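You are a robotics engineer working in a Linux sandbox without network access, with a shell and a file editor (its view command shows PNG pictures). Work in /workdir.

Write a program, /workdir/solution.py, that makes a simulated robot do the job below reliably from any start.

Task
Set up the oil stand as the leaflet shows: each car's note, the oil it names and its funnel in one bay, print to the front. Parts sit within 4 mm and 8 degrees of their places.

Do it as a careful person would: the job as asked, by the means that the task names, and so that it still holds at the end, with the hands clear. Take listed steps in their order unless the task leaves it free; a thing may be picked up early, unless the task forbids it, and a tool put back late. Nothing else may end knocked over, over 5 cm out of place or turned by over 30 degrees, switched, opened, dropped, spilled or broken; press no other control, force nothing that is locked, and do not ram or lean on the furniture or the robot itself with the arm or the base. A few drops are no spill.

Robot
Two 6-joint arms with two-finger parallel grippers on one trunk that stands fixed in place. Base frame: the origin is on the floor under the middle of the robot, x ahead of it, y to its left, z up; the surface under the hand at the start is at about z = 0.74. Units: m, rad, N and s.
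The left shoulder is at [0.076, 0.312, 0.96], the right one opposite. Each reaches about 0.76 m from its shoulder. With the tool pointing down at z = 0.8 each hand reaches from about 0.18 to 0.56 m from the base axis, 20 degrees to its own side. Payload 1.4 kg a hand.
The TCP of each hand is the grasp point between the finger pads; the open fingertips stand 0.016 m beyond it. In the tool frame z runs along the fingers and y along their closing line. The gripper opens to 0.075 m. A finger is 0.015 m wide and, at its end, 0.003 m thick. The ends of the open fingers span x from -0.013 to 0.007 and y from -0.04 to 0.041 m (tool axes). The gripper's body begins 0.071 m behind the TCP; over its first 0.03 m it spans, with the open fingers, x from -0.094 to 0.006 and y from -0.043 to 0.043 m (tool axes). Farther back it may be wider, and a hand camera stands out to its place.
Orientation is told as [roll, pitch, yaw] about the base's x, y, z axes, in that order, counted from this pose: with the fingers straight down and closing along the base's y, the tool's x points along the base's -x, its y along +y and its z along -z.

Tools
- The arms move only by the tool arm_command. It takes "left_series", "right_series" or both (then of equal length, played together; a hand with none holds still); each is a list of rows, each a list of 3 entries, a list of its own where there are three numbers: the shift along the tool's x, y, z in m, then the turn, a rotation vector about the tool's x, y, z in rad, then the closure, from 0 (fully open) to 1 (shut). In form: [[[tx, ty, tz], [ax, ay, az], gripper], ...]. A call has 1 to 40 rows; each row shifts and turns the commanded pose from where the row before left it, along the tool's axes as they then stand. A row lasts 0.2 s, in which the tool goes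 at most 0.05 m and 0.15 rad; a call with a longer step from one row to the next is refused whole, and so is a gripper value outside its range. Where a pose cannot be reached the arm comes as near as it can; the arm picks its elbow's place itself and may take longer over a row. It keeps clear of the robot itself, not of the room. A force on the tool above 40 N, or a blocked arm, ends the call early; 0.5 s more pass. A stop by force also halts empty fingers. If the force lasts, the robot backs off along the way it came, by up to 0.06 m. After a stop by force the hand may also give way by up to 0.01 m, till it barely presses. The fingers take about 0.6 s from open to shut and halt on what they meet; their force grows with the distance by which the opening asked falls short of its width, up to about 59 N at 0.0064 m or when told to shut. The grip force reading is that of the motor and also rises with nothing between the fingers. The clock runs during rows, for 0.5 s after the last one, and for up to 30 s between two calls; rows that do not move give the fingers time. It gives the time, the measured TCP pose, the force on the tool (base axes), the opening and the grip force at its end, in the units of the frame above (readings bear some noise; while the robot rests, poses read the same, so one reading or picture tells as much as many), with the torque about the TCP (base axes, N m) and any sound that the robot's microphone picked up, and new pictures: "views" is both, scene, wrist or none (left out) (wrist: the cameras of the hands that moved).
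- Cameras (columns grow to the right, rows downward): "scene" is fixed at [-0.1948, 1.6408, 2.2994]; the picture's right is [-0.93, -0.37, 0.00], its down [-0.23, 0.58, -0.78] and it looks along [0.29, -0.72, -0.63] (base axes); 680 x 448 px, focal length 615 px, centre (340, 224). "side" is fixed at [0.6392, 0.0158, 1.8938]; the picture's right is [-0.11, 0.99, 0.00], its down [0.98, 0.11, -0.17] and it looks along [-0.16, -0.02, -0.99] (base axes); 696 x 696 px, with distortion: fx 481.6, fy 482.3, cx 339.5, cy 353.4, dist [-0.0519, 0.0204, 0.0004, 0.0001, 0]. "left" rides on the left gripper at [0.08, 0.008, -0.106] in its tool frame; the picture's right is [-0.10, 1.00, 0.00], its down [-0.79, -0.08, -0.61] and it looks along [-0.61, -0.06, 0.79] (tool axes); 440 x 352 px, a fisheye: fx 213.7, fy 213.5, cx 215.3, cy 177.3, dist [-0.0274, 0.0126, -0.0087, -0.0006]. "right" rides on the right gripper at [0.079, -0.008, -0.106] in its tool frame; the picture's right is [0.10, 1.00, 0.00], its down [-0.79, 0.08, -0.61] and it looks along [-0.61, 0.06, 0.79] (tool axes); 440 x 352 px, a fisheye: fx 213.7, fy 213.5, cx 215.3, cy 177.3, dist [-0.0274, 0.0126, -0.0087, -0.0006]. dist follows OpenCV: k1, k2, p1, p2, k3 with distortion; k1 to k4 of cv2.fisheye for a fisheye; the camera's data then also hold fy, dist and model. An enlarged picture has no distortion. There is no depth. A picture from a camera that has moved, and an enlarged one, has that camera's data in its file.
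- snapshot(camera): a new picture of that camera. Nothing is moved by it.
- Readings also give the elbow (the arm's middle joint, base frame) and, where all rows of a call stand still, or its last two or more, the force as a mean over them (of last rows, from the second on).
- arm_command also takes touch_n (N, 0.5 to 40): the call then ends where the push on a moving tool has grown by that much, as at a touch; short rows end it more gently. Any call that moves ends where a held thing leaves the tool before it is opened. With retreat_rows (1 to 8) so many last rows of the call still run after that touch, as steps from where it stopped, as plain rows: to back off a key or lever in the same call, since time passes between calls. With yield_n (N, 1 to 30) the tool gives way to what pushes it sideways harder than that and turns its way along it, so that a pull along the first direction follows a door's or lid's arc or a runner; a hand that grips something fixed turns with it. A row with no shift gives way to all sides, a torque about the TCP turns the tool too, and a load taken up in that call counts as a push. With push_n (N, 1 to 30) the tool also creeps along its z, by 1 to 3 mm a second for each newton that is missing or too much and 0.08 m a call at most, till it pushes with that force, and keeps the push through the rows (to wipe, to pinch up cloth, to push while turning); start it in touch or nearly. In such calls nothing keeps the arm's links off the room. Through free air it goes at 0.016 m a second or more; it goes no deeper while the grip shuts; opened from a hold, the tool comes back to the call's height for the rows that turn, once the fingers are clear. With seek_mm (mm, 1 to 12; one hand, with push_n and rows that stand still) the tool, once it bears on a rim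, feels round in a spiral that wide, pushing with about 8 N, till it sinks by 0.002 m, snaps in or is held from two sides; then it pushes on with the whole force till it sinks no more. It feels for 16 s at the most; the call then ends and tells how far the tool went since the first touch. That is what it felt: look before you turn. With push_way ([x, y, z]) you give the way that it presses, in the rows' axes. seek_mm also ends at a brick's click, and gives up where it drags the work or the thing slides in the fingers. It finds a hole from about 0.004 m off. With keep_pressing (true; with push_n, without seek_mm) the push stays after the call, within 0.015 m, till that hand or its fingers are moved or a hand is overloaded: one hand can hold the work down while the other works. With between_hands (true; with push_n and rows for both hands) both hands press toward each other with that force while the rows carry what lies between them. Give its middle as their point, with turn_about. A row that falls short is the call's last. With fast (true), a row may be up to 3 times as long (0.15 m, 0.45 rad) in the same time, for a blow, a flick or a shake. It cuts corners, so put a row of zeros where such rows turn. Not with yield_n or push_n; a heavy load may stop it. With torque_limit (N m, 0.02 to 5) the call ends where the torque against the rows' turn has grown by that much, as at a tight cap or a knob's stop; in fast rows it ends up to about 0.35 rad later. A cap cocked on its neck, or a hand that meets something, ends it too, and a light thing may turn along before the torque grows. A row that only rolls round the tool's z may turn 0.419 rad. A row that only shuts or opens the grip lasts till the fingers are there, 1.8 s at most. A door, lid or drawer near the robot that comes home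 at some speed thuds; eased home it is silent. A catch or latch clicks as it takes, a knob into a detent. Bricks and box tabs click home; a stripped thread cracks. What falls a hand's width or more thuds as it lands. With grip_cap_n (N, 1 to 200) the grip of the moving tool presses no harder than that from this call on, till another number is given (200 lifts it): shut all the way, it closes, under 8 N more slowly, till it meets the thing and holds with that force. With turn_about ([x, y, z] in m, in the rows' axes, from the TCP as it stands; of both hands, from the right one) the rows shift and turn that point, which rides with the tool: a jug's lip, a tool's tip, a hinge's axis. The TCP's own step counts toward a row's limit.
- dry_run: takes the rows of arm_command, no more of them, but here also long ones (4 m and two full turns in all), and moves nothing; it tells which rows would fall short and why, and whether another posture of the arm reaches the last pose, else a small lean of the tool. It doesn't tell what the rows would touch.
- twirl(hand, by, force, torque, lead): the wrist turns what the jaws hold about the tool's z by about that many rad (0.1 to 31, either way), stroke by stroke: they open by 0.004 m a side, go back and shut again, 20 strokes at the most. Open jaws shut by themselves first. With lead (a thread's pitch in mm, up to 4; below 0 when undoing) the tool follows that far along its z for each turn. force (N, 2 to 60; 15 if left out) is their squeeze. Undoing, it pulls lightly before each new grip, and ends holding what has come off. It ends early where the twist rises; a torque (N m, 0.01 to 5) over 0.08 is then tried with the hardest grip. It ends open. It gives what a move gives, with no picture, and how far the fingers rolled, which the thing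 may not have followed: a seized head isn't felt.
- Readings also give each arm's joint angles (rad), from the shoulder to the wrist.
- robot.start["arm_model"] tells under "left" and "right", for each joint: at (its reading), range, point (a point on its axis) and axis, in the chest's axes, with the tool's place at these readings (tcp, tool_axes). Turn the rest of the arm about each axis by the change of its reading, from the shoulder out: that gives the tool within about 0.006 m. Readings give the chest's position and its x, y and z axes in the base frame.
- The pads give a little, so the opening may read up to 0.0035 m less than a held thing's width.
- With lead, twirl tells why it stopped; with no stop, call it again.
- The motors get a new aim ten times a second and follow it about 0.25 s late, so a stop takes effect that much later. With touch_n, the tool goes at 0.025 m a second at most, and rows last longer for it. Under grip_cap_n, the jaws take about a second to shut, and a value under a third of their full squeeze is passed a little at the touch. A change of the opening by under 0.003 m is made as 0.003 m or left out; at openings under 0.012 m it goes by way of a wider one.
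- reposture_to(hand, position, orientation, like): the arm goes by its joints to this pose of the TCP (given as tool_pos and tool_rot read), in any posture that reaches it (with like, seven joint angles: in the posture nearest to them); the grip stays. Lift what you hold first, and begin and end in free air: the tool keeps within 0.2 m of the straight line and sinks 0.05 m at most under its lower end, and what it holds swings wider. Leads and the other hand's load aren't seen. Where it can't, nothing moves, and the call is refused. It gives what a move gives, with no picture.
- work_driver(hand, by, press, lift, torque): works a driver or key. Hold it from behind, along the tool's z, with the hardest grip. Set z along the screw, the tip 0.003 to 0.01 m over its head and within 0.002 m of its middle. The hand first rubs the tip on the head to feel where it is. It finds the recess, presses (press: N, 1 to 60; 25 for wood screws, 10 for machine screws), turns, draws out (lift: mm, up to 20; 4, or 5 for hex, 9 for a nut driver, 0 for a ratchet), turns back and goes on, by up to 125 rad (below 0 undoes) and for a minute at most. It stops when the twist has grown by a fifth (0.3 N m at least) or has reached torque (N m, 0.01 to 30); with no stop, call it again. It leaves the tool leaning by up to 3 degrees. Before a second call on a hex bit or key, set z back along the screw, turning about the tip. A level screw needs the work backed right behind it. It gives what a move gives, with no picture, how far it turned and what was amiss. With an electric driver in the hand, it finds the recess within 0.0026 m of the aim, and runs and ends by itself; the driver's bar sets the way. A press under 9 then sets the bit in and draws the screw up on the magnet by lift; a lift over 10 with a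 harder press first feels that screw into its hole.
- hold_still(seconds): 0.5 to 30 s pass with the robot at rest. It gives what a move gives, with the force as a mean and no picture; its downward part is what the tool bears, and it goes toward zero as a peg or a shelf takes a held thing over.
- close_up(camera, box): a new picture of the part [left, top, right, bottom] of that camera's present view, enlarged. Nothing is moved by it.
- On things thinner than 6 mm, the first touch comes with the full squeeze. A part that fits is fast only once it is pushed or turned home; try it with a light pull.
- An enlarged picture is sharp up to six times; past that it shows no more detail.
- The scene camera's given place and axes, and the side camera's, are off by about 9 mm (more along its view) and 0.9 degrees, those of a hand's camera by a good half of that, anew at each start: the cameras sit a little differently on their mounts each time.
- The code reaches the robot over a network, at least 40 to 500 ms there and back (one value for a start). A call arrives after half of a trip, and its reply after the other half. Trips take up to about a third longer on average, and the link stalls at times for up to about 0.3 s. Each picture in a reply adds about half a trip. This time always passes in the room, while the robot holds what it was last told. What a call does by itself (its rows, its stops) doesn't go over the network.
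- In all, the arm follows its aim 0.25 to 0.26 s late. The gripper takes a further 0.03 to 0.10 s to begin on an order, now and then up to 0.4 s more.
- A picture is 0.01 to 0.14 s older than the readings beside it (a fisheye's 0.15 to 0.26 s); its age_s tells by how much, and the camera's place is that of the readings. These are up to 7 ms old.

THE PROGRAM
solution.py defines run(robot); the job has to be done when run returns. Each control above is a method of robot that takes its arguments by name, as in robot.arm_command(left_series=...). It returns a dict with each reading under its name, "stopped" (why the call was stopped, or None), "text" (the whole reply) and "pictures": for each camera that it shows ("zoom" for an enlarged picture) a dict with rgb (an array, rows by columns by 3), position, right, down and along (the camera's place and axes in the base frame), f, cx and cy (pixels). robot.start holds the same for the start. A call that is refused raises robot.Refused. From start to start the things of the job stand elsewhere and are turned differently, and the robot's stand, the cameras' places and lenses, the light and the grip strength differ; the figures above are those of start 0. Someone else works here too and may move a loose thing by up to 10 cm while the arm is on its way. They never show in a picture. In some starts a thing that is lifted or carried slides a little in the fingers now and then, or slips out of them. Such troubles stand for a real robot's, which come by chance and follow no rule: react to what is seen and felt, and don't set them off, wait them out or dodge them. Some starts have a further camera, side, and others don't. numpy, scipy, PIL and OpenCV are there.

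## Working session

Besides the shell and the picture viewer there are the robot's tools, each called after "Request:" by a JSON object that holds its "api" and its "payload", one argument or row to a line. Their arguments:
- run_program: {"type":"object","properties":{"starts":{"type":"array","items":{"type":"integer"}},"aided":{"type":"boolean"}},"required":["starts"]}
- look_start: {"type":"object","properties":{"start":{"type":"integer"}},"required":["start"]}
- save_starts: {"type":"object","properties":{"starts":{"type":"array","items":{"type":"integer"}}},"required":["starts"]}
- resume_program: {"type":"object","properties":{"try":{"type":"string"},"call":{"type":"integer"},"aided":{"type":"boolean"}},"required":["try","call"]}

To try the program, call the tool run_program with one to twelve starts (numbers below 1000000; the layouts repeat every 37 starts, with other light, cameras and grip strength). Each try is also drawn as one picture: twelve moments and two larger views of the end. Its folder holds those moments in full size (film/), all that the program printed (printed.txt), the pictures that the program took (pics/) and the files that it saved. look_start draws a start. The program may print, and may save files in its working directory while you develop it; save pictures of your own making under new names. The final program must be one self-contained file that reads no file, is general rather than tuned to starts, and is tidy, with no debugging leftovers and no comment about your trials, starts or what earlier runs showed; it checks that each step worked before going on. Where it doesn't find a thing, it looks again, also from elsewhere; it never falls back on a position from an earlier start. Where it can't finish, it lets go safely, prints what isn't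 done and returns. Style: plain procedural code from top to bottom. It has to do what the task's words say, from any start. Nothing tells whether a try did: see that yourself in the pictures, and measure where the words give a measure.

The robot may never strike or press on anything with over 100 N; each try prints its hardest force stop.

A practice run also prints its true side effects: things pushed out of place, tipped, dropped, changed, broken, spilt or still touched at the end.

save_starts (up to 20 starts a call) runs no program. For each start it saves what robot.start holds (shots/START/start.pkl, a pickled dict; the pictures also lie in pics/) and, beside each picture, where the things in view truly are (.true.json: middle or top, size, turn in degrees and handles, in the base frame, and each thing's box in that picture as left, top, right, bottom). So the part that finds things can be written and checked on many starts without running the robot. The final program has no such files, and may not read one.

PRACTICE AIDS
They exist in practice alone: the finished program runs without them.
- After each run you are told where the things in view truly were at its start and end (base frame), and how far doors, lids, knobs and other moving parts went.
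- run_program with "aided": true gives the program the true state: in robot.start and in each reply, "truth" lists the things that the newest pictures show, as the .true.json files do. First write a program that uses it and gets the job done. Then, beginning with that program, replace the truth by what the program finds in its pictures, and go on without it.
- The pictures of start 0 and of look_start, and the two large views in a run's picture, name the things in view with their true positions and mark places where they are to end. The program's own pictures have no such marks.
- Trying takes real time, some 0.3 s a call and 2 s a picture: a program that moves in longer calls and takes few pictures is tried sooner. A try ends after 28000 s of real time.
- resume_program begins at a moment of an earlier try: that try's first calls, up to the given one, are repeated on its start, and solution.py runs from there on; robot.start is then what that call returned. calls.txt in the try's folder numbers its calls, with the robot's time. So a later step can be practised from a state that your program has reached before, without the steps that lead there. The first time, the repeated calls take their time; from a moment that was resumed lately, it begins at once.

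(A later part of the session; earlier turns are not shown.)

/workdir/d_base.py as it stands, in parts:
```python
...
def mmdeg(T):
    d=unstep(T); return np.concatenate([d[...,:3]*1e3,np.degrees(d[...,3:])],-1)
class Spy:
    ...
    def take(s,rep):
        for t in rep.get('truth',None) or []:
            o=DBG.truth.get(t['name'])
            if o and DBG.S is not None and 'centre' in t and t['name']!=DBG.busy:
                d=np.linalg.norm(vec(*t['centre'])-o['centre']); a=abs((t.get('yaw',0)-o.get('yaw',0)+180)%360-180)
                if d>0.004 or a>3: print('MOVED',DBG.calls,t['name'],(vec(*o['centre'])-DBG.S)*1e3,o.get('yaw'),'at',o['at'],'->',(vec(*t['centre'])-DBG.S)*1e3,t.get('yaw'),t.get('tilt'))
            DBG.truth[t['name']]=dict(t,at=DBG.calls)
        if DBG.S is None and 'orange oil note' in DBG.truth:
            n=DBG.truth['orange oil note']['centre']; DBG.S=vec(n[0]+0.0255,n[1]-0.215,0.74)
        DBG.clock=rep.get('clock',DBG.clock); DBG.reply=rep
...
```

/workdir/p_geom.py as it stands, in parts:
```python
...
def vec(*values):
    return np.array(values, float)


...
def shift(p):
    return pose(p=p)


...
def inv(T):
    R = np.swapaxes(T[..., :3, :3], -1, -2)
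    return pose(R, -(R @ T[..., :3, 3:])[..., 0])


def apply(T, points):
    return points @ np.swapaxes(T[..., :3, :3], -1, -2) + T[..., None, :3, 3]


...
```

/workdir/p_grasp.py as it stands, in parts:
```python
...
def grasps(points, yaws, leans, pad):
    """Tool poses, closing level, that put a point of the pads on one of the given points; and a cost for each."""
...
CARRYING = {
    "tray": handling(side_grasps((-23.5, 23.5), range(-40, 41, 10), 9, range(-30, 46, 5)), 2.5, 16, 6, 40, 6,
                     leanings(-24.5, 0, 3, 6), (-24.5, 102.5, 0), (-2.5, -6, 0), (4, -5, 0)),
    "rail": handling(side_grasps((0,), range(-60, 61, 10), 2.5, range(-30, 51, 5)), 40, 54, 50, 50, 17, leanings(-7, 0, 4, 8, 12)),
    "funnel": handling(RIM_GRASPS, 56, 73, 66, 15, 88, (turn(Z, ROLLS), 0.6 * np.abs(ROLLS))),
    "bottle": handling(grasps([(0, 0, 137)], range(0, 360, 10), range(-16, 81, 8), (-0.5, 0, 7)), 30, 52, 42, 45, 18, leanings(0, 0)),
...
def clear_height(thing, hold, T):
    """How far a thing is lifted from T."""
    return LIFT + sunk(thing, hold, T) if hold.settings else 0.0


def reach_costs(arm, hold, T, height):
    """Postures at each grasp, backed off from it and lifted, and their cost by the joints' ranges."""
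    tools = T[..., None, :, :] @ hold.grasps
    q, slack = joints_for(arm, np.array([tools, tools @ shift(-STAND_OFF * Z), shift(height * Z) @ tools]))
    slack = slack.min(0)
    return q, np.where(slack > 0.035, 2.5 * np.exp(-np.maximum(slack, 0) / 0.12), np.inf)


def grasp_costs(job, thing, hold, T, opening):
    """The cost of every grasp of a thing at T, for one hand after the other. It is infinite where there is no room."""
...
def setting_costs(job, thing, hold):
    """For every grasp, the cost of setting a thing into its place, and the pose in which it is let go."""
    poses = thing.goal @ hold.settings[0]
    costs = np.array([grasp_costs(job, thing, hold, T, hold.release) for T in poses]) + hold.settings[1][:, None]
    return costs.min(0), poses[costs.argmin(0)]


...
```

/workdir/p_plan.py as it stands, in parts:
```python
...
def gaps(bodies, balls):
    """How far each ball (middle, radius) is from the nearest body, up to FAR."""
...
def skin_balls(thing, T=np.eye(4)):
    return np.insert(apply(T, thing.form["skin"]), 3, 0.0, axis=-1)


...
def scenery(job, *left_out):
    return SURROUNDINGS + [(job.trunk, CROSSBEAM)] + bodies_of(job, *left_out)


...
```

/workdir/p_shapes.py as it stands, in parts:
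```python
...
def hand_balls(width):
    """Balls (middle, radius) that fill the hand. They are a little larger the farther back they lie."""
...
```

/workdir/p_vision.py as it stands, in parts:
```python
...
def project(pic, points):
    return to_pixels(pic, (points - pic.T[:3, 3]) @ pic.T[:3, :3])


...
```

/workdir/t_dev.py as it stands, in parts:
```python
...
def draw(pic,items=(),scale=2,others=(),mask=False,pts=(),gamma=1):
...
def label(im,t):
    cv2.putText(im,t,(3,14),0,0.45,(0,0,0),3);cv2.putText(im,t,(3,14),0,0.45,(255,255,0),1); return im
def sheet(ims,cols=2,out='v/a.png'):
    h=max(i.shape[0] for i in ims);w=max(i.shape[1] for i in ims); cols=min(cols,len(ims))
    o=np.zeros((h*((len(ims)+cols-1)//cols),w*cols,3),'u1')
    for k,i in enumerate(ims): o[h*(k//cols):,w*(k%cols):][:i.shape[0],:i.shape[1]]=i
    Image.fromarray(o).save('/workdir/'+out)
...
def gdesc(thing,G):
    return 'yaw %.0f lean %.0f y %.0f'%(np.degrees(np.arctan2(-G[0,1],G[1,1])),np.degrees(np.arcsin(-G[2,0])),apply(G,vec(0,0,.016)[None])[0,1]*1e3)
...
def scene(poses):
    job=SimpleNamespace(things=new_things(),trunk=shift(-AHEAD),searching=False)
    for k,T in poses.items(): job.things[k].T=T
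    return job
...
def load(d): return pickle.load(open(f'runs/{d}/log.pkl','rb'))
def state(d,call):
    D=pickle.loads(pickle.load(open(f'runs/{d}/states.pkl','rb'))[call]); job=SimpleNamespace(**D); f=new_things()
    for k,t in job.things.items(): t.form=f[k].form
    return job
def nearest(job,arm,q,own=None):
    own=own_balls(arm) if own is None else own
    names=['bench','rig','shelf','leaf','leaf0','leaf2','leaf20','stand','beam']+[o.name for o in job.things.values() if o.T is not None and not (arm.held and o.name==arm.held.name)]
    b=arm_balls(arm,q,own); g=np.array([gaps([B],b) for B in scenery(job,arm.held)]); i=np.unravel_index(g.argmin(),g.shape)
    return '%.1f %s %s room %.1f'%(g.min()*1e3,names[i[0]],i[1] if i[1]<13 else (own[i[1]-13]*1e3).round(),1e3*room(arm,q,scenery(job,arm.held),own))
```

```bash
cd /workdir; sed -i "s/and t\['name'\]!=DBG.busy:/and t['name'] not in (DBG.busy,'measuring glass'):/" d_base.py; sed -i 's/| sed/| grep -v measuring | sed/' pr; ./pr 026_start3 'PLAN|SETB|MOVED|STOP|find|pre-gr' | cut -c1-150; echo; ./pr 026_start9 'PLAN|SETB|MOVED|STOP' | cut -c1-150
```

```text
 28 107 find grey bottle m 0.69/0.69/1049 at [110 151.4 72.9] r [-0 -0 167.7] true [109.5 151 73.] yaw 80 tilt 0
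 28 107 find blue bottle m 0.60/0.74/1025 at [95.2 278.2 72.9] r [0 0 -76.] true [95.5 277 73.] yaw -168 tilt 0
 28 107 find green bottle m 0.75/0.76/1264 at [118.3 -45.4 72.9] r [0 -0 -148.1] true [118.5 -45 73.] yaw 120 tilt 0
 28 107 find red bottle m 0.61/0.61/920 at [209.7 263 72.9] r [0 0 -4.3] true [209.5 262 73.] yaw -90 tilt 0
 28 107 find orange funnel m 0.62/0.73/1301 at [10.4 -232.3 20.7] r [18.1 -108.4 128.8] true [9.5 -232 20.] yaw 33 tilt 81
 28 107 find blue funnel m 0.73/0.73/1276 at [95.1 -232.7 20.7] r [15.8 -110.2 130.9] true [94.5 -232 20.] yaw 33 tilt 81
 28 107 find green funnel m 0.61/0.76/1344 at [-85.9 -232.8 20.7] r [20.4 106.6 -126.7] true [-85.5 -232 20.] yaw 147 tilt 81
 28 107 find note rack m 0.75/0.76/777 at [-25.8 215.6 7.] r [-0 0 0.1] 
 28 107 find funnel rail m 0.78/0.78/1787 at [-227.4 73 6.1] r [-0 -0 -9.8] true [-226.5 72 6.] yaw -100 tilt 0
 28 107 find drip tray m 0.54/0.54/2393 at [-126 22.6 9.] r [0 0 2.5] true [-125.5 23 9.] yaw -88 tilt 0
PLAN call 28 drip tray set cost 0.3 left yaw -90 lean -0 y -1 to [49.5 0 10.4 0 0 0.]
 33 157 pre-grasp drip tray m 0.89/0.89/177 at [-126.1 22.9 9.] r [0 -0 2.] true [-125.5 23 9.] yaw -88 tilt 0
 55 209 find drip tray m 0.95/0.95/143 at [49.7 1.6 19.] r [-0.3 -0.5 -0.2] true [50.5 1 19.] yaw -90 tilt 0
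PLAN call 55 grey bottle stop cost 3.8 left yaw -150 lean 24 y -2 to [-145 -15 0 0 0 60.]
 58 226 pre-grasp grey bottle m 0.73/0.73/122 at [109.8 151.1 72.9] r [-0 -0 170.9] true [109.5 151 73.] yaw 80 tilt 0
 77 271 find grey bottle m 0.79/0.79/137 at [-144.6 -14.6 73.] r [-0 0 59.4] true [-144.5 -15 73.] yaw -31 tilt 0
PLAN call 77 funnel rail set cost 2.7 left yaw 90 lean -30 y 51 to [49.5 0 108.4 0 0 0.]
 80 286 pre-grasp funnel rail m 0.89/0.89/171 at [-226.6 71.9 6.2] r [0 -0 -9.9] true [-226.5 72 6.] yaw -100 tilt 0
102 337 find funnel rail m 0.94/0.94/167 at [49.9 0.7 115.1] r [0 -0.7 0.] true [49.5 0 114.] yaw -90 tilt 0
PLAN call 102 orange funnel set cost 2.3 right yaw 105 lean 90 y 12 to [49.5 78 33 0 0 -60.]
106 360 pre-grasp orange funnel m 0.68/0.86/99 at [9.2 -231.5 20.7] r [18.3 -108.5 128.9] true [9.5 -232 20.] yaw 33 tilt 81
MOVED 110 small orange funnel [9.5 -232 20.] 33.0 at 109 -> [9.5 -232 20.] 28.0 81
132 434 find orange funnel m 0.58/0.76/87 at [42.4 74.4 104.1] r [1 0.1 -58.7] true [45.5 76 104.] yaw -150 tilt 1
135 452 find orange funnel m 0.49/0.67/140 at [41.8 73.7 105.8] r [-3.4 0.7 -59.5] true [45.5 76 104.] yaw -150 tilt 1
PLAN call 135 orange funnel twist cost 0.3 left yaw 45 lean 30 y 3 to [49.5 78 33 0 0 0.]
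138 462 pre-grasp orange funnel m 0.84/0.84/107 at [46.2 75.6 104.] r [0 -0.9 -59.6] true [45.5 76 104.] yaw -150 tilt 1
150 491 find orange funnel m 0.80/0.81/106 at [48.6 72.1 106.2] r [0.2 -0.2 -1.] true [49.5 73 105.] yaw -90 tilt 0
PLAN call 150 blue funnel set cost 1.0 right yaw 105 lean 55 y 8 to [49.5 0 33 0 0 -30.]
154 512 pre-grasp blue funnel m 0.88/0.88/113 at [95.1 -232.2 20.6] r [14.2 -111 131.7] true [94.5 -232 20.] yaw 33 tilt 81
174 565 find blue funnel m 0.69/0.70/53 at [49.2 -7.2 105.8] r [-2.1 -1.3 -29.3] true [47.5 -4 105.] yaw -124 tilt 1
176 573 find blue funnel m 0.49/0.68/122 at [47.5 -7.7 105.8] r [-1.9 0.2 -35.] true [47.5 -4 105.] yaw -124 tilt 1
PLAN call 176 blue funnel twist cost 0.2 left yaw -45 lean 30 y -3 to [49.5 0 33 0 0 0.]
180 592 pre-grasp blue funnel m 0.63/0.89/56 at [47 -4.3 104.4] r [0.3 -0.5 -32.5] true [47.5 -4 105.] yaw -124 tilt 1
192 618 find blue funnel m 0.67/0.78/105 at [49.3 -4 105.3] r [-0.4 0.2 0.5] true [49.5 -5 105.] yaw -91 tilt 0
PLAN call 192 blue funnel twist cost 0.1 left yaw -60 lean 25 y -3 to [49.5 0 33 0 0 0.]
195 624 pre-grasp blue funnel m 0.60/0.72/100 at [50.2 -3.6 106.1] r [-0.9 -0.1 15.8] true [49.5 -5 105.] yaw -91 tilt 0
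206 646 find blue funnel m 0.30/0.49/78 at [48.5 -1.9 106.5] r [0.3 0.1 -0.2] true [48.5 -5 105.] yaw -107 tilt 1
208 654 find blue funnel m 0.26/0.46/129 at [49.5 -4.4 104.8] r [0.9 -0.3 -0.9] true [48.5 -5 105.] yaw -107 tilt 1
210 660 find blue funnel m 0.37/0.66/236 at [48.5 -4.6 104.6] r [0.9 -0.1 -13.5] true [48.5 -5 105.] yaw -107 tilt 1
PLAN call 210 blue funnel twist cost 0.2 left yaw -50 lean 25 y -2 to [49.5 0 33 0 0 0.]
213 670 pre-grasp blue funnel m 0.55/0.83/62 at [48.6 -5 103.3] r [2.1 0.3 -14.5] true [48.5 -5 105.] yaw -107 tilt 1
225 694 find blue funnel m 0.56/0.86/99 at [49.2 -4.2 105.1] r [-0.2 0.4 -0.2] true [49.5 -5 105.] yaw -91 tilt 1
PLAN call 225 green funnel set cost 1.8 right yaw -105 lean -70 y 12 to [49.5 -78 33 0 0 30.]
229 721 pre-grasp green funnel m 0.63/0.70/116 at [-86.9 -235.1 20.6] r [20.2 106.5 -126.5] true [-85.5 -232 20.] yaw 147 tilt 81
254 801 find green funnel m 0.49/0.58/72 at [53.7 -84.4 104.5] r [-0.2 0.9 27.3] true [52.5 -82 105.] yaw -61 tilt 1
PLAN call 254 green funnel twist cost 0.2 left yaw -65 lean 25 y -3 to [49.5 -78 33 0 0 0.]
258 818 pre-grasp green funnel m 0.75/0.78/104 at [52.4 -83 104.6] r [0.5 0.1 32.4] true [52.5 -82 105.] yaw -61 tilt 1
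271 846 find green funnel m 0.69/0.91/70 at [48.5 -81.8 105.] r [0.6 0.1 -2.5] true [49.5 -83 105.] yaw -93 tilt 0
PLAN call 271 grey bottle set cost 0.5 left yaw -30 lean 24 y -2 to [-10.5 78 10.4 0 0 0.]
274 857 pre-grasp grey bottle m 0.57/0.57/179 at [-145.2 -15.4 73.] r [-0 0 58.1] true [-144.5 -15 73.] yaw -31 tilt 0
295 904 find grey bottle m 0.53/0.53/150 at [-10.3 77.9 82.8] r [0.2 -1.1 -7.4] true [-10.5 78 83.] yaw -89 tilt 0
PLAN call 295 grey bottle set cost 0.7 left yaw -20 lean 24 y -1 to [-10.5 78 10.4 0 0 0.]
298 910 pre-grasp grey bottle m 0.54/0.54/153 at [-10.2 77.7 82.5] r [0.3 -1 -7.8] true [-10.5 78 83.] yaw -89 tilt 0
SETBACK the grey bottle does not go into its place
331 999 find grey bottle m 0.55/0.55/153 at [-10.5 78.1 83.1] r [0.3 -0.1 -7.9] true [-9.5 77 83.] yaw -89 tilt 0
PLAN call 331 grey bottle set cost 0.7 left yaw 20 lean 24 y 1 to [-10.5 78 10.4 0 0 0.]
334 1006 pre-grasp grey bottle m 0.50/0.50/152 at [-10.8 77.1 83.1] r [0.4 0.5 -10.1] true [-9.5 77 83.] yaw -89 tilt 0
356 1057 find grey bottle m 0.43/0.51/152 at [-10.9 77.9 83.4] r [0.5 -0.7 5.9] true [-10.5 78 83.] yaw -88 tilt 0
358 1065 find grey bottle m 0.53/0.53/235 at [-9.4 77.9 82.2] r [0.1 -1 2.7] true [-10.5 78 83.] yaw -88 tilt 0
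PLAN call 358 blue bottle set cost 0.5 left yaw 40 lean 32 y 3 to [-10.5 0 10.4 0 0 0.]
361 1074 pre-grasp blue bottle m 0.60/0.60/176 at [95.4 278.3 73.] r [0.1 0 -77.3] true [95.5 277 73.] yaw -168 tilt 0
384 1129 find blue bottle m 0.57/0.59/148 at [-10.4 0.1 84.7] r [2.1 -3 -0.1] true [-9.5 1 83.] yaw -91 tilt 0
PLAN call 384 green bottle stop cost 4.9 left yaw 150 lean 32 y 2 to [-190 -15 0 0 0 90.]
387 1139 pre-grasp green bottle m 0.55/0.59/28 at [122.4 -44.1 72.9] r [0 -0 -148.1] true [118.5 -45 73.] yaw 120 tilt 0
410 1207 find green bottle m 0.69/0.72/131 at [-191.1 -14.2 73.] r [-0 0 90.9] true [-190.5 -14 73.] yaw 0 tilt 0
PLAN call 410 green bottle set cost 0.5 right yaw 20 lean 24 y 1 to [-10.5 -78 10.4 0 0 0.]
414 1227 pre-grasp green bottle m 0.64/0.64/179 at [-190.2 -13.7 73.] r [0 0 90.2] true [-190.5 -14 73.] yaw 0 tilt 0
436 1278 find green bottle m 0.55/0.63/152 at [-11.7 -78.5 83.2] r [0.9 -1.5 -0.2] true [-11.5 -78 83.] yaw -91 tilt 0
PLAN call 436 orange note set cost 0.4 left yaw 90 lean -20 y 11 to [-60.5 78 10.4 0 -6.5 0.]
440 1292 pre-grasp orange note m 0.57/0.96/36 at [-25.1 214.7 28.] r [-0 0 -0.1] true [-25.5 215 28.] yaw -90 tilt 0
458 1332 find orange note m 0.99/0.99/36 at [-62.2 78.5 34.6] r [-1.4 -6.8 -0.2] true [-62.5 79 34.] yaw -90 tilt 6
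PLAN call 458 blue note set cost inf left yaw -90 lean -30 y -1 to [-60.5 0 10.4 0 -6.5 0.]

PLAN call 27 blue bottle stop cost 4.0 left yaw -20 lean 24 y -1 to [-190 -150 0 0 0 -30.]
PLAN call 49 drip tray set cost 1.7 left yaw -90 lean 25 y 29 to [49.5 0 11.7 0 -3 0.]
PLAN call 76 funnel rail set cost 1.6 left yaw -90 lean 40 y 19 to [49.4 0 109.4 0 -8 0.]
PLAN call 105 green bottle stop cost 4.0 left yaw 50 lean 48 y 5 to [-190 -15 0 0 0 -30.]
PLAN call 130 orange funnel set cost 2.3 right yaw 105 lean 90 y 12 to [49.5 78 33 0 0 -60.]
PLAN call 156 orange funnel twist cost 0.7 right yaw 65 lean 65 y 9 to [49.5 78 33 0 0 0.]
PLAN call 174 orange funnel twist cost 0.2 left yaw -45 lean 30 y -3 to [49.5 78 33 0 0 0.]
PLAN call 189 blue funnel set cost 2.4 right yaw 115 lean 85 y 11 to [49.5 0 33 0 0 -60.]
PLAN call 216 blue funnel twist cost 1.1 right yaw 80 lean 60 y 9 to [49.5 0 33 0 0 0.]
PLAN call 235 green funnel set cost 3.0 right yaw 80 lean 90 y 12 to [49.5 -78 33 0 0 0.]
SETBACK the green funnel does not go into its place
PLAN call 283 green funnel set cost 3.8 right yaw 70 lean 90 y 11 to [49.5 -78 33 0 0 0.]
PLAN call 309 green funnel twist cost 0.3 right yaw 50 lean 40 y 5 to [49.5 -78 33 0 0 0.]
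PLAN call 327 grey bottle set cost 0.4 left yaw -40 lean 32 y -3 to [-10.5 78 10.4 0 0 0.]
PLAN call 355 blue bottle set cost 0.4 left yaw -30 lean 24 y -2 to [-10.5 0 10.4 0 0 0.]
PLAN call 380 green bottle set cost 0.4 right yaw 40 lean 32 y 3 to [-10.5 -78 10.4 0 0 0.]
PLAN call 402 orange note set cost 0.5 left yaw 90 lean -20 y 11 to [-60.5 78 10.4 0 -6.5 0.]
PLAN call 424 blue note set cost inf left yaw -90 lean -30 y -1 to [-60.5 0 10.4 0 -6.5 0.]
```

```bash
cd /workdir && cat > t4.py <<'EOF'
for d,c in (('026_start3',458),('026_start9',424)):
    job=state(d,c); t=job.things['blue note']; h=CARRYING['note']
    for k,x in job.things.items():
        if x.goal is not None: print(k,mmdeg(inv(x.goal)@x.T))
    print('take',grasp_costs(job,t,h,t.T,h.wide).min(),'set',setting_costs(job,t,h)[0].min())
    T=t.goal@h.settings[0][0]
    print(gaps(scenery(job,t),skin_balls(t,shift(clear_height(t,h,T)*Z)@T)).min())
    for arm in job.arms.values():
        q,costs=reach_costs(arm,h,T,0.03); arm.held=None
        for k in np.flatnonzero(np.isfinite(costs))[::4]:
            arm.width=h.release
            print(arm.hand,gdesc(t,h.grasps[k]),'%.1f'%costs[k],nearest(job,arm,q[0,k],hand_balls(h.release)[hand_balls(h.release)[:,2]<-.025]))
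    break
EOF
./mk t4.py;  ./pr 026_start9 | awk '$1>=235 && $1<=330 || /SETB/' | cut -c1-170
```

```text
drip tray [ 0.3   1.51 -0.39 -0.33 -0.52 -0.21]
funnel rail [ 0.48  0.65  0.7   0.04 -0.65  0.03]
orange funnel [-0.64 -0.78  2.37  0.21 -0.25 -1.01]
blue funnel [-0.76  0.61  1.17 -0.22  0.34 -0.31]
green funnel [-0.98  2.23  1.12  0.7   0.14 -2.46]
grey bottle [ 2.33  0.07 -1.18  0.12 -0.97  2.66]
blue bottle [ 3.87  2.69  1.45  2.06 -2.95 -0.05]
green bottle [ 0.72  0.65 -0.15  0.92 -1.5  -0.16]
orange note [ 1.18 -0.1   0.35 -1.36 -6.79 -0.19]
blue note [ -5.57 214.21  -6.44  -0.01   0.01   0.69]
green note [ 75.98 293.29  -6.47  -0.     0.    -0.03]
take 0.034870333768784574 set inf
0.010672056254334445
left yaw -90 lean -30 y -1 1.1 -13.7 green bottle [-44.  32. -78.  20.] room -13.7
left yaw -90 lean -10 y -1 0.0 -5.9 green bottle [-63.  32. -78.  20.] room -5.9
left yaw -90 lean 10 y -1 0.0 -3.9 blue bottle [-25.  32. -78.  20.] room -3.9
left yaw -90 lean 30 y -1 0.0 -2.5 blue bottle [-44.  32. -78.  20.] room -2.5
left yaw -90 lean 50 y -1 0.0 -8.5 grey bottle [ -6.  32. -78.  20.] room -8.5
left yaw 90 lean -15 y 1 0.9 -7.4 grey bottle [-82. -32. -78.  20.] room -7.4
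left yaw -90 lean -25 y -11 0.5 -12.6 green bottle [-44.  32. -78.  20.] room -12.6
left yaw -90 lean -5 y -11 0.0 -5.2 green bottle [-63.  32. -78.  20.] room -5.2
left yaw -90 lean 15 y -11 0.0 -3.6 blue bottle [ -6.  32. -78.  20.] room -3.6
left yaw -90 lean 35 y -11 0.0 -2.8 blue bottle [-44.  32. -78.  20.] room -2.8
left yaw 90 lean -30 y -9 0.5 -12.7 grey bottle [-63. -32. -78.  20.] room -12.7
left yaw 90 lean -10 y -9 1.6 -4.7 grey bottle [-82. -32. -78.  20.] room -4.7
left yaw -90 lean -15 y 9 0.1 -11.3 green bottle [-82.  32. -78.  20.] room -11.3
left yaw -90 lean 5 y 9 0.0 -4.3 blue bottle [-25.  32. -78.  20.] room -4.3
left yaw -90 lean 25 y 9 0.0 -2.2 blue bottle [-44.  32. -78.  20.] room -2.2
left yaw -90 lean 45 y 9 0.0 -5.3 grey bottle [ -6.  32. -78.  20.] room -5.3
left yaw 90 lean -20 y 11 0.5 -9.3 grey bottle [-63. -32. -78.  20.] room -9.3
right yaw 90 lean 5 y 1 0.4 -5.0 blue bottle [ -6. -32. -78.  20.] room -5.0
right yaw 90 lean 25 y 1 0.0 -4.0 blue bottle [-44. -32. -78.  20.] room -4.0
right yaw 90 lean 45 y 1 0.0 -7.8 green bottle [ -6. -32. -78.  20.] room -7.8
right yaw 90 lean 15 y -9 0.0 -4.0 blue bottle [-25. -32. -78.  20.] room -4.0
right yaw 90 lean 35 y -9 0.0 -2.0 green bottle [ -6. -32. -78.  20.] room -2.0
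right yaw 90 lean 10 y 11 0.1 -4.8 blue bottle [ -6. -32. -78.  20.] room -4.8
right yaw 90 lean 30 y 11 0.0 -3.9 blue bottle [-44. -32. -78.  20.] room -3.9
right yaw 90 lean 50 y 11 0.0 -11.2 green bottle [ -6. -32. -78.  20.] room -11.2
235 640 find blue funnel m 0.66/0.76/219 at [50.3 -5 105.5] r [-1.8 -1.1 1.1] true [49.5 -5 105.] yaw -89 tilt 2
239 662 pre-grasp green funnel m 0.57/0.71/92 at [-86.9 -233.2 21.1] r [-2.1 -115.3 136.1] true [-85.5 -232 20.] yaw 147 tilt 81
242 668 gripped green funnel miss [-2 -1 -3.1] [-0.3 0.4 0.6] w 53.3 F [0.5 0 0.1] g 11
244 670 in hand green funnel m 0.59/0.67/75 at [-86.7 -235.5 41.1] r [-3.9 -115.1 134.9] d [-1.5 -0.2 0.8 -0.4 0.7 1.3] stand 0.00 true [-86.5 -232 40.] yaw 146 tilt 81
247 687 in hand green funnel m 0.50/0.57/75 at [51.5 -81.6 216.3] r [2 -0.3 -0.7] d [1 -0.4 -0.8 0.3 -1.9 0.6] stand 0.00 true [51.5 -82 217.] yaw -76 tilt 1
251 695 hover green funnel miss [-1 1 -2.5] [-0.1 0.2 0.2] w 53.3 F [-0.3 -0.6 0.4] g 11
252 696 in hand green funnel m 0.49/0.55/75 at [49.1 -82.4 199.] r [0.9 0.2 0.1] d [0.3 -0.1 -0.4 -0.1 -1 0.4] stand 0.00 true [50.5 -84 200.] yaw -76 tilt 2
254 701 hover green funnel miss [0.1 -0.2 1.2] [0.2 -0.1 0.] w 53.3 F [-0.6 -0.1 -0.3] g 11
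255 702 down 0 green funnel miss [0.3 0.1 86.] [0.2 -1.2 -0.] w 53.3 F [-0.2 0.4 1.8] g 11
258 714 down 4 green funnel miss [-0 -0.5 86.1] [0.2 -0.7 -0.1] w 53.3 F [-1.5 0.6 1.4] g 11
261 729 down 6 green funnel miss [0.3 -1.8 85.2] [-0.1 -0.6 -0.2] w 53.2 F [-1.8 -0.7 1.9] g 11
264 746 down 8 green funnel miss [0.5 -1.2 85.9] [0.2 -0.8 0.1] w 53.2 F [-1.4 0 0.9] g 11
SETBACK the green funnel does not go into its place
269 764 in hand green funnel m 0.66/0.66/55 at [-91.1 -234 55.4] r [-2.9 -114.9 136.9] d [-2.4 -1.4 -10.9 -1.4 -0.7 0.8] stand 0.00 true [-90.5 -231 52.] yaw 168 tilt 88
273 772 hover green funnel miss [0.8 0.7 3.3] [0.2 -0.3 0.1] w 53.2 F [-2.3 -0.4 6.6] g 11
274 773 in hand green funnel m 0.66/0.66/59 at [-86.3 -233.1 31.] r [-2.2 -114.7 137.3] d [-0.6 -0.1 0.6 0 -1 -0.1] stand 0.00 true [-86.5 -231 28.] yaw 165 tilt 87
278 781 hover green funnel miss [1.6 -0.8 1.7] [0.1 -0.2 -0.1] w 53.0 F [-1.6 0 7.6] g 10
279 782 bottom green funnel miss [1.5 -0.3 5.8] [0 -0.2 0.1] w 52.9 F [-2.4 -0.7 10.1] g 10
283 787 find green funnel m 0.50/0.67/90 at [-89.4 -231.6 21.1] r [-0.8 -116 136.9] true [-88.5 -231 20.] yaw 148 tilt 81
286 798 pre-grasp green funnel m 0.62/0.83/92 at [-89.9 -232.4 21.] r [12.7 110.5 -130.7] true [-88.5 -231 20.] yaw 148 tilt 81
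290 806 gripped green funnel miss [-1.5 -0.2 -2.6] [-0.2 0.4 0.2] w 53.2 F [0.5 0.7 1.1] g 11
292 808 in hand green funnel m 0.58/0.77/76 at [-88.9 -232.6 40.3] r [14.5 110.6 -130.9] d [-0.9 -0.1 1.5 -0.7 0.1 1.1] stand 0.00 true [-88.5 -230 40.] yaw 148 tilt 81
295 823 in hand green funnel m 0.55/0.73/75 at [49.7 -81.5 217.8] r [2.8 -1.1 -1.1] d [-1.6 0.7 -1.1 1.1 -2.9 0.3] stand 0.00 true [47.5 -83 216.] yaw -93 tilt 2
299 832 hover green funnel miss [0.1 -0.5 0.2] [0.1 -0.1 -0.2] w 52.2 F [1 0.2 0.4] g 13
300 832 in hand green funnel m 0.61/0.73/75 at [49.7 -82.9 198.9] r [0.8 -0.1 -0.2] d [0.1 0 -0.3 -0 -0.8 0.1] stand 0.00 true [48.5 -86 197.] yaw -93 tilt 1
303 839 hover green funnel miss [0 -0.2 0.1] [0 0.1 -0.1] w 52.2 F [1.3 0 1.] g 12
304 841 down 0 green funnel miss [1 -0 83.3] [0.3 -0.8 -0.1] w 52.2 F [0.1 0.1 -0.8] g 12
305 844 bottom green funnel miss [-0.6 1.2 2.] [0.2 -0.7 0.5] w 52.2 F [-2.1 -1 1.4] g 13
309 849 find green funnel m 0.62/0.72/69 at [50.7 -79.4 107.4] r [2 -0.5 -1.2] true [50.5 -83 105.] yaw -92 tilt 1
312 856 pre-grasp green funnel m 0.71/0.71/97 at [50.5 -82.4 104.8] r [-0.6 -1.1 -2.8] true [50.5 -83 105.] yaw -92 tilt 1
317 864 gripped green funnel miss [1.2 1.2 -3.6] [0.1 0 -0.] w 52.3 F [-2.6 -1.2 0.5] g 10
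319 867 in hand green funnel m 0.77/0.77/72 at [50.3 -81.9 108.9] r [-0 0.3 -0.2] d [-0.1 -0.1 0.4 -0.4 0.2 0.1] stand 0.73 true [49.5 -82 109.] yaw -89 tilt 0
321 869 bottom green funnel miss [-0.3 0.7 0.] [0.2 -0.3 0.1] w 52.8 F [-2.1 -0.8 -1.] g 9
325 874 find green funnel m 0.73/0.73/98 at [49.9 -83.2 104.6] r [-0.2 -0.6 0.7] true [49.5 -83 105.] yaw -89 tilt 0
327 879 find green funnel m 0.67/0.77/146 at [50.4 -82.6 104.2] r [-0.2 -0.3 0.9] true [49.5 -83 105.] yaw -89 tilt 0
```

```bash
cd /workdir && grep -h "down [0-9]" runs/026*/printed.txt | awk '{print $1,$3,$4,$5,$6,$8,$9,$10,$11,$12}' | tr -d '[]' | column -c 200 | head -40; cat > t4.py <<'EOF'
ims=[]
for d,calls in (('026_start3',(192,195,206,295,298)),('026_start9',(239,252,309))):
    L=load(d)
    for tag,name,T,T0,pic,poses,tr in L:
        if pic.n in calls:
            job=scene(poses); th=job.things[name]
            im=draw(pic,[(th.form,T,(0,255,255))],4,scenery(job,th)); u=(project(pic,apply(T,vec(0,0,.1)[None]))[0]*4).astype(int)
            ims.append(label(im[max(u[1]-260,0):u[1]+260,max(u[0]-240,0):u[0]+240].copy(),'%d %s %s'%(pic.n,tag,tr)))
sheet(ims,4)
EOF
./mk t4.py
```

```text
bash: column: command not found
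```

View /workdir/v/a.png

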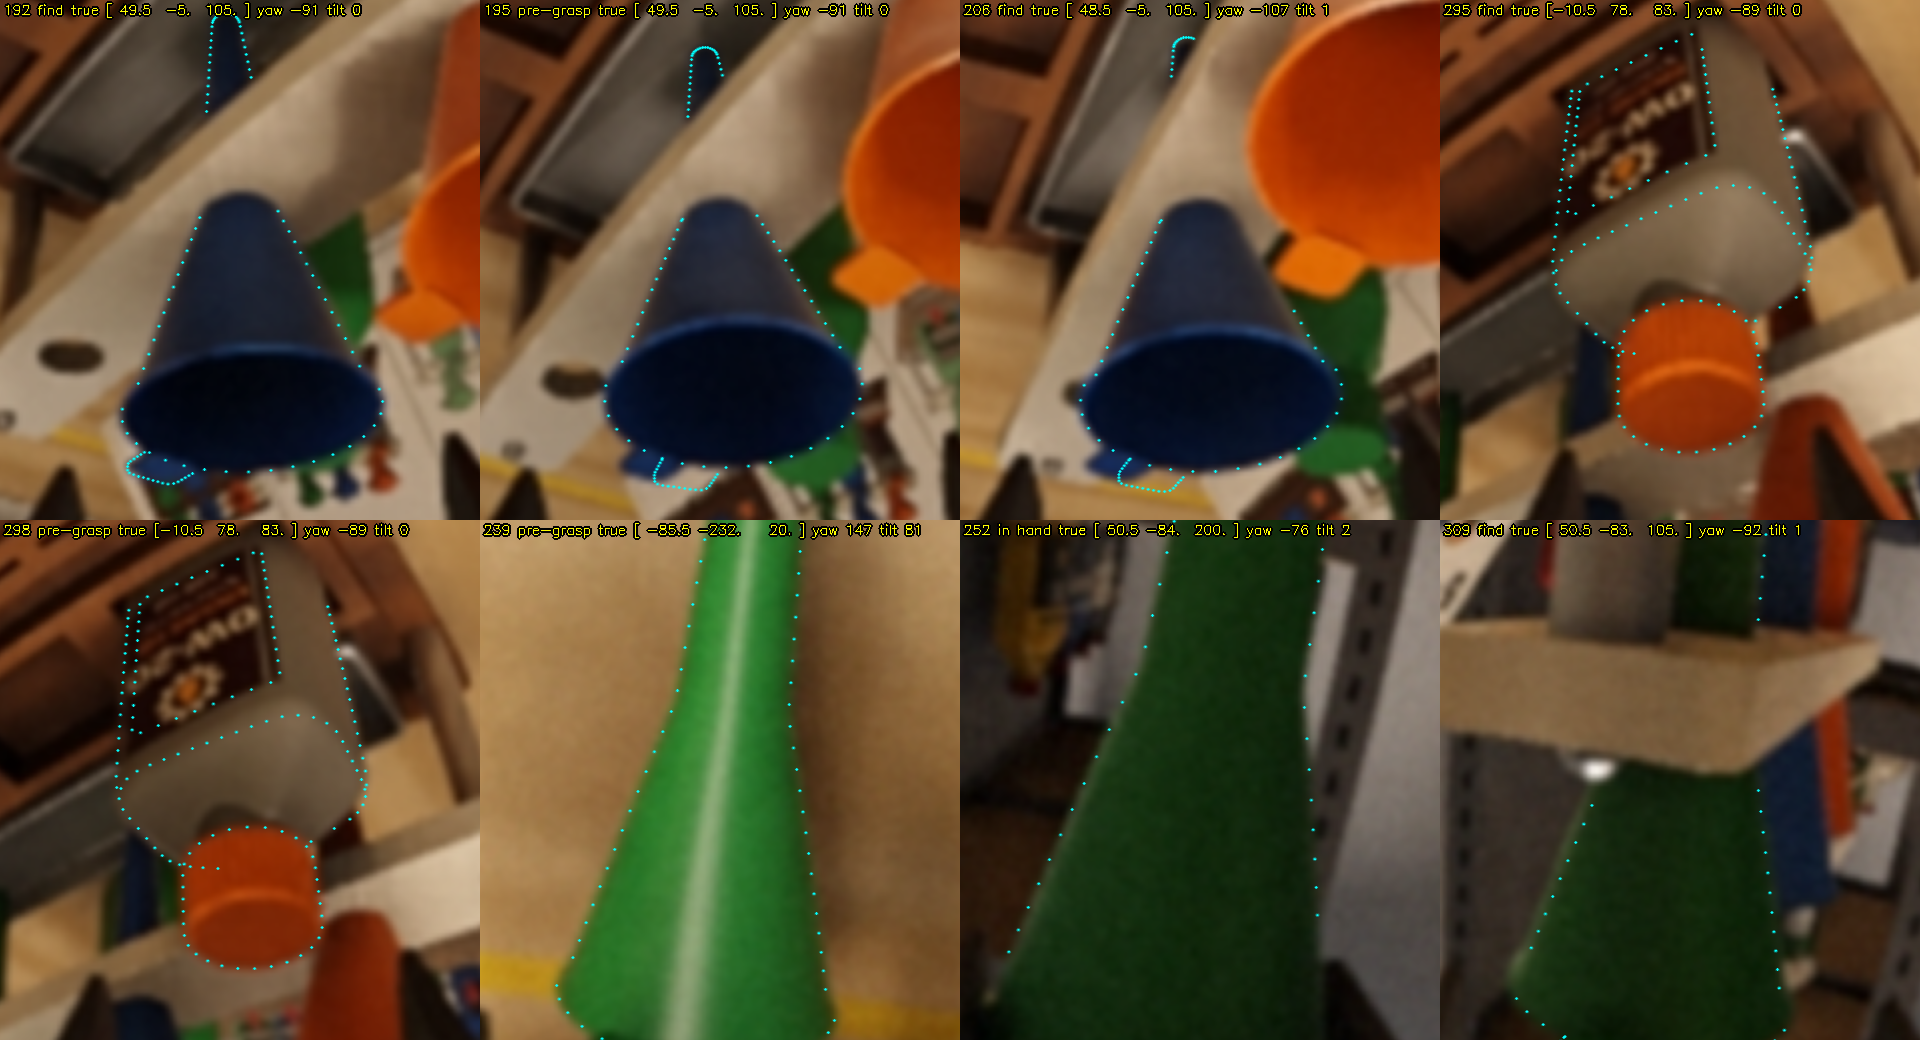

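```bash
cd /workdir && ./pr 026_start3 | awk '$1>=274 && $1<=358 || /SETB/' | grep -v "hover" | cut -c1-170; for r in 026_start3 026_start9; do ./pr $r 'down 0|bottom|level' | cut -c1-110; done
```

```text
274 857 pre-grasp grey bottle m 0.57/0.57/179 at [-145.2 -15.4 73.] r [-0 0 58.1] true [-144.5 -15 73.] yaw -31 tilt 0
278 866 gripped grey bottle miss [0 1.1 -2.5] [0.5 0.5 -0.5] w 29.2 F [-0.3 -0.3 0.4] g 42
280 869 in hand grey bottle m 0.52/0.52/151 at [-144.3 -16.6 95.9] r [-0.9 -1 57.5] d [-0.5 -0.1 -0.7 0.7 -1 -0.1] stand 0.75 true [-143.5 -16 95.] yaw -31 tilt 1
282 878 in hand grey bottle m 0.42/0.50/151 at [-12.1 77.7 122.6] r [0 0.3 0.2] d [-0.2 0.3 0.2 -0.1 0.3 -0.4] stand 0.83 true [-11.5 77 122.] yaw -89 tilt 1
287 888 in hand grey bottle m 0.43/0.52/152 at [-11.4 80.3 110.2] r [-0.3 -1.6 -0.2] d [2.7 -0.9 -2.2 -0.2 -1.4 0.5] stand 0.83 true [-8.5 80 109.] yaw -89 tilt 1
290 896 down 0 grey bottle miss [0.7 0.9 11.1] [-0 -0 0.1] w 29.2 F [0.4 0.7 -3.1] g 42
291 897 bottom grey bottle miss [0.3 -1.5 1.8] [0 0.2 -0.1] w 29.2 F [-0.6 0.3 3.] g 42
295 904 find grey bottle m 0.53/0.53/150 at [-10.3 77.9 82.8] r [0.2 -1.1 -7.4] true [-10.5 78 83.] yaw -89 tilt 0
298 910 pre-grasp grey bottle m 0.54/0.54/153 at [-10.2 77.7 82.5] r [0.3 -1 -7.8] true [-10.5 78 83.] yaw -89 tilt 0
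301 916 gripped grey bottle miss [0.4 0.1 -1.] [-0.2 0.3 0.5] w 29.2 F [-0.8 0.2 0.7] g 40
303 920 in hand grey bottle m 0.43/0.49/155 at [-11.5 77.5 122.2] r [0.6 -0.6 -8.3] d [-0 0 -1.7 -0 0.2 0.3] stand 0.84 true [-9.5 77 122.] yaw -89 tilt 0
305 924 in hand grey bottle m 0.43/0.49/155 at [-10.1 78.1 124.7] r [0 -0.2 -0.2] d [0.3 -0 -0.5 0.1 -0.1 0.1] stand 0.85 true [-8.5 77 124.] yaw -81 tilt 0
307 928 in hand grey bottle m 0.45/0.52/155 at [-10.6 78.8 109.9] r [-0.2 -0.2 -0.] d [0 -0.1 -0 0 0 0.1] stand 0.85 true [-8.5 78 109.] yaw -81 tilt 1
309 932 down 0 grey bottle miss [4.9 -0.4 18.8] [-0.5 -1.2 0.4] w 29.2 F [0 -0.5 5.2] g 40
311 943 down 4 grey bottle miss [5 -2.9 18.1] [-0.3 -1.3 -0.1] w 29.2 F [-3.2 0.5 0.3] g 40
314 957 down 6 grey bottle miss [5.6 -2.8 19.] [-0.7 -1.5 0.] w 29.2 F [-0.6 0.6 1.7] g 41
317 973 down 8 grey bottle miss [5.1 -2.6 18.1] [-0.6 -1.2 0.] w 29.2 F [-1.5 -0.5 3.6] g 40
SETBACK the grey bottle does not go into its place
321 980 in hand grey bottle m 0.45/0.47/155 at [-12.1 75.1 122.6] r [0.3 -0.4 -7.7] d [-0 0.2 -0 -0 0.3 -0.2] stand 0.84 true [-10.5 74 122.] yaw -89 tilt 0
323 983 in hand grey bottle m 0.40/0.46/155 at [-11.2 77.4 109.2] r [0.1 -1.1 -7.6] d [0.2 0 -0.3 -0 -0.1 -0.1] stand 0.85 true [-9.5 76 108.] yaw -89 tilt 1
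326 990 down 0 grey bottle miss [-1.1 -0.2 9.3] [-0.2 0.2 0.1] w 29.2 F [0.4 -0.4 -1.7] g 40
327 992 bottom grey bottle miss [-0.6 0.2 1.2] [0.1 0.4 -0.] w 29.2 F [-0.4 1.4 3.2] g 40
331 999 find grey bottle m 0.55/0.55/153 at [-10.5 78.1 83.1] r [0.3 -0.1 -7.9] true [-9.5 77 83.] yaw -89 tilt 0
334 1006 pre-grasp grey bottle m 0.50/0.50/152 at [-10.8 77.1 83.1] r [0.4 0.5 -10.1] true [-9.5 77 83.] yaw -89 tilt 0
337 1013 gripped grey bottle miss [-1.6 1.7 -3.4] [0.1 0.2 -0.1] w 29.2 F [0.5 -0.2 0.6] g 40
339 1016 in hand grey bottle m 0.23/0.37/152 at [-9.3 74.7 122.8] r [-0 0.4 -10.1] d [-0.1 -0.4 1.3 0.4 0.2 -0.3] stand 0.85 true [-8.5 75 123.] yaw -89 tilt 0
341 1020 in hand grey bottle m 0.36/0.44/155 at [-7.7 77.5 120.9] r [-0.6 -2.1 4.1] d [1.4 0 3.6 -0.7 -1.9 -4.5] stand 0.89 true [-9.5 78 125.] yaw -79 tilt 1
344 1027 in hand grey bottle m 0.29/0.46/150 at [-11.1 78.6 114.4] r [-0.1 0.9 2.9] d [-1.5 0 -3.5 -1.4 1.3 -2.5] stand 0.87 true [-10.5 79 115.] yaw -83 tilt 1
349 1038 down 0 grey bottle miss [3.2 1.2 15.4] [0.2 -0.4 0.1] w 29.2 F [0.8 0.3 2.2] g 41
351 1049 down 4 grey bottle miss [4.2 -0.6 11.7] [-0.1 -1 -0.] w 29.2 F [2.4 0.1 -1.] g 39
352 1051 bottom grey bottle miss [4.2 -1.7 2.5] [0.1 -0.6 -0.1] w 29.2 F [0 0.3 0.6] g 40
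356 1057 find grey bottle m 0.43/0.51/152 at [-10.9 77.9 83.4] r [0.5 -0.7 5.9] true [-10.5 78 83.] yaw -88 tilt 0
358 1065 find grey bottle m 0.53/0.53/235 at [-9.4 77.9 82.2] r [0.1 -1 2.7] true [-10.5 78 83.] yaw -88 tilt 0
 50 197 bottom drip tray miss [-0.4 0.5 0.2] [0.2 0.3 0.1] w 2.6 F [-0.6 1.2 0.4] g 36
 51 202 level drip tray miss [-1.5 4.7 1.4] [-0.6 -0.8 0.1] w 2.6 F [-0.2 -0.4 -0.1] g 36
 73 265 bottom grey bottle miss [1.6 -0.1 0.7] [-0 -0 0.2] w 29.2 F [0.6 -1.3 0.3] g 40
 97 329 down 0 funnel rail miss [0.6 1.2 9.1] [0 -0.3 0.] w 39.6 F [0.8 0.2 -0.3] g 45
 98 330 bottom funnel rail miss [-0 -0.3 1.7] [-0.1 -0.6 -0.1] w 39.6 F [-0.8 1.7 0.7] g 44
124 411 down 0 orange funnel miss [0.4 0.4 86.2] [0.8 -0.7 0.1] w 52.2 F [-1.3 -1.2 0.9] g 14
128 427 bottom orange funnel miss [-1.3 1.5 1.7] [0.4 -0.3 -0.] w 52.2 F [-2.2 -2 0.4] g 13
146 484 bottom orange funnel miss [0.2 0.6 0.2] [-0 0 0.1] w 52.5 F [-0.1 -1.1 2.5] g 7
169 555 down 0 blue funnel miss [1 -0.5 81.7] [0.1 -0.1 -0.1] w 52.5 F [0.4 0.2 -0.3] g 11
170 558 bottom blue funnel miss [1.3 0.9 0.8] [0.1 -0.1 0.] w 52.5 F [-0.7 -0.3 0.2] g 11
188 611 bottom blue funnel miss [1.6 -0.4 0.8] [-0.2 -0.4 0.1] w 52.5 F [-2.2 -0.1 -0.6] g 22
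202 639 bottom blue funnel miss [-0.3 1.5 0.6] [0.1 0.1 0.] w 52.2 F [0.7 -0.3 2.4] g 11
221 688 bottom blue funnel miss [0.4 0.2 0.6] [-0.2 -0.1 0.3] w 52.9 F [-0.2 -0.3 0.9] g 8
246 771 down 0 green funnel miss [0.5 -0.8 87.5] [1.1 0.1 0.] w 52.5 F [0.8 -0.5 1.2] g 12
250 793 bottom green funnel miss [1 0.3 1.1] [0.3 -0.1 -0.] w 52.2 F [-2 0.1 1.3] g 10
267 840 bottom green funnel miss [-0.3 -0.2 1.] [-0.1 -0.2 -0.3] w 53.6 F [-0.8 0.4 0.7] g 9
290 896 down 0 grey bottle miss [0.7 0.9 11.1] [-0 -0 0.1] w 29.2 F [0.4 0.7 -3.1] g 42
291 897 bottom grey bottle miss [0.3 -1.5 1.8] [0 0.2 -0.1] w 29.2 F [-0.6 0.3 3.] g 42
309 932 down 0 grey bottle miss [4.9 -0.4 18.8] [-0.5 -1.2 0.4] w 29.2 F [0 -0.5 5.2] g 40
326 990 down 0 grey bottle miss [-1.1 -0.2 9.3] [-0.2 0.2 0.1] w 29.2 F [0.4 -0.4 -1.7] g 40
327 992 bottom grey bottle miss [-0.6 0.2 1.2] [0.1 0.4 -0.] w 29.2 F [-0.4 1.4 3.2] g 40
349 1038 down 0 grey bottle miss [3.2 1.2 15.4] [0.2 -0.4 0.1] w 29.2 F [0.8 0.3 2.2] g 41
352 1051 bottom grey bottle miss [4.2 -1.7 2.5] [0.1 -0.6 -0.1] w 29.2 F [0 0.3 0.6] g 40
379 1121 down 0 blue bottle miss [0.6 0.1 10.7] [0 0 0.1] w 29.2 F [0.9 0.5 -0.5] g 41
380 1122 bottom blue bottle miss [0 -0.3 -0.3] [0.1 0.1 -0.1] w 29.2 F [0.4 -1.6 2.] g 40
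406 1201 bottom green bottle miss [1.2 0.7 0.1] [0.1 0 0.2] w 29.2 F [0 0.6 0.4] g 39
431 1270 down 0 green bottle miss [0.9 -0.6 13.2] [0.1 -0.1 -0.1] w 29.2 F [-1.4 0 -2.5] g 40
432 1271 bottom green bottle miss [-0.9 1.1 0.3] [-0.1 0.1 0.1] w 29.2 F [0 -0.3 -2.1] g 39
452 1320 down 0 orange note miss [0.2 0.3 2.9] [-0.1 -0.3 -0.1] w 1.5 F [0.8 0 0.] g 30
453 1322 bottom orange note miss [-0.3 -0.7 -1.6] [-0.1 -0.4 -0.2] w 1.5 F [-1.9 0.8 2.7] g 30
454 1325 level orange note miss [0.4 1.6 -0.2] [-1.4 -0.5 -0.6] w 1.5 F [0.7 0.4 0.2] g 30
 45 149 bottom blue bottle miss [-1.3 -1.7 1.] [-0.1 -0.2 -0.2] w 29.2 F [-2.6 2 -2.1] g 50
 68 195 bottom drip tray miss [1.3 -0.2 -0.7] [-0.1 0 -0.] w 2.2 F [0.4 -0.2 -0.4] g 50
 69 200 level drip tray miss [-1.6 3.9 0.6] [-0.9 -1.2 -0.] w 2.2 F [-0.9 -0.2 -0.9] g 50
 97 269 down 0 funnel rail miss [0.7 0.7 10.1] [-0.1 -0.2 -0.] w 39.1 F [5.4 -0.7 -1.3] g 50
 98 271 bottom funnel rail miss [0.2 0.3 7.2] [-0.2 -0.6 -0.1] w 39.1 F [-1.1 0.6 2.7] g 50
126 349 bottom green bottle miss [1 1.2 1.9] [0.3 0 0.2] w 29.3 F [-1.6 0.6 0.9] g 50
148 408 down 0 orange funnel miss [-0.3 0.9 78.7] [-0.2 0.2 0.] w 52.0 F [-1.2 -2 0.1] g 12
149 411 bottom orange funnel miss [1.2 -0.7 1.2] [0.2 -0.3 -0.1] w 51.8 F [-1.3 -0.4 1.3] g 11
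167 465 bottom orange funnel miss [-1 2.2 1.2] [0 -0.4 0.3] w 52.7 F [0.6 -0.6 0.6] g 9
185 506 bottom orange funnel miss [0.3 0.4 0.8] [-0.1 -0.1 0.2] w 51.8 F [-3 1 -0.1] g 11
209 571 down 0 blue funnel miss [1 -0.5 79.5] [-0 -0.1 0.1] w 53.8 F [0.5 -0.5 0.4] g 12
210 574 bottom blue funnel miss [0.4 0.5 1.6] [0.2 -0.4 0.2] w 53.8 F [-0.3 -0.8 1.] g 12
226 614 bottom blue funnel miss [0.6 0.4 0.8] [0.3 -0.1 0.] w 53.0 F [0.3 -0.3 1.3] g 8
255 702 down 0 green funnel miss [0.3 0.1 86.] [0.2 -1.2 -0.] w 53.3 F [-0.2 0.4 1.8] g 11
279 782 bottom green funnel miss [1.5 -0.3 5.8] [0 -0.2 0.1] w 52.9 F [-2.4 -0.7 10.1] g 10
304 841 down 0 green funnel miss [1 -0 83.3] [0.3 -0.8 -0.1] w 52.2 F [0.1 0.1 -0.8] g 12
305 844 bottom green funnel miss [-0.6 1.2 2.] [0.2 -0.7 0.5] w 52.2 F [-2.1 -1 1.4] g 13
321 869 bottom green funnel miss [-0.3 0.7 0.] [0.2 -0.3 0.1] w 52.8 F [-2.1 -0.8 -1.] g 9
350 934 down 0 grey bottle miss [0.3 1.7 9.8] [0.3 0.1 0.2] w 29.2 F [-0.6 0.3 -0.8] g 50
351 935 bottom grey bottle miss [-0.6 -0.4 1.1] [0.2 0 -0.2] w 29.2 F [-0.4 0.8 0.5] g 50
375 978 down 0 blue bottle miss [-0.3 -0.1 9.4] [-0.1 0.1 0.1] w 29.2 F [-1.4 -1.2 -2.] g 49
376 979 bottom blue bottle miss [-1.6 -1.5 -1.4] [0.2 0 -0.2] w 29.2 F [-2 0.7 -1.3] g 50
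397 1020 down 0 green bottle miss [0.2 -0.1 10.7] [0 0 0.1] w 29.2 F [-0.5 0.2 -2.3] g 50
398 1021 bottom green bottle miss [-0.5 0.1 0.6] [0.1 -0 0.1] w 29.2 F [-1.5 -0.5 0.5] g 50
418 1058 down 0 orange note miss [-0 0.4 4.5] [0.1 0.2 0.2] w 1.3 F [0 0.1 -0.2] g 31
419 1060 bottom orange note miss [0.6 1.2 1.2] [0.1 -0.2 0.3] w 1.3 F [-0.7 0.5 2.4] g 31
420 1063 level orange note miss [0.3 0.7 1.2] [-1.1 -0.4 -0.4] w 1.3 F [1.7 -1 -0.1] g 31
```

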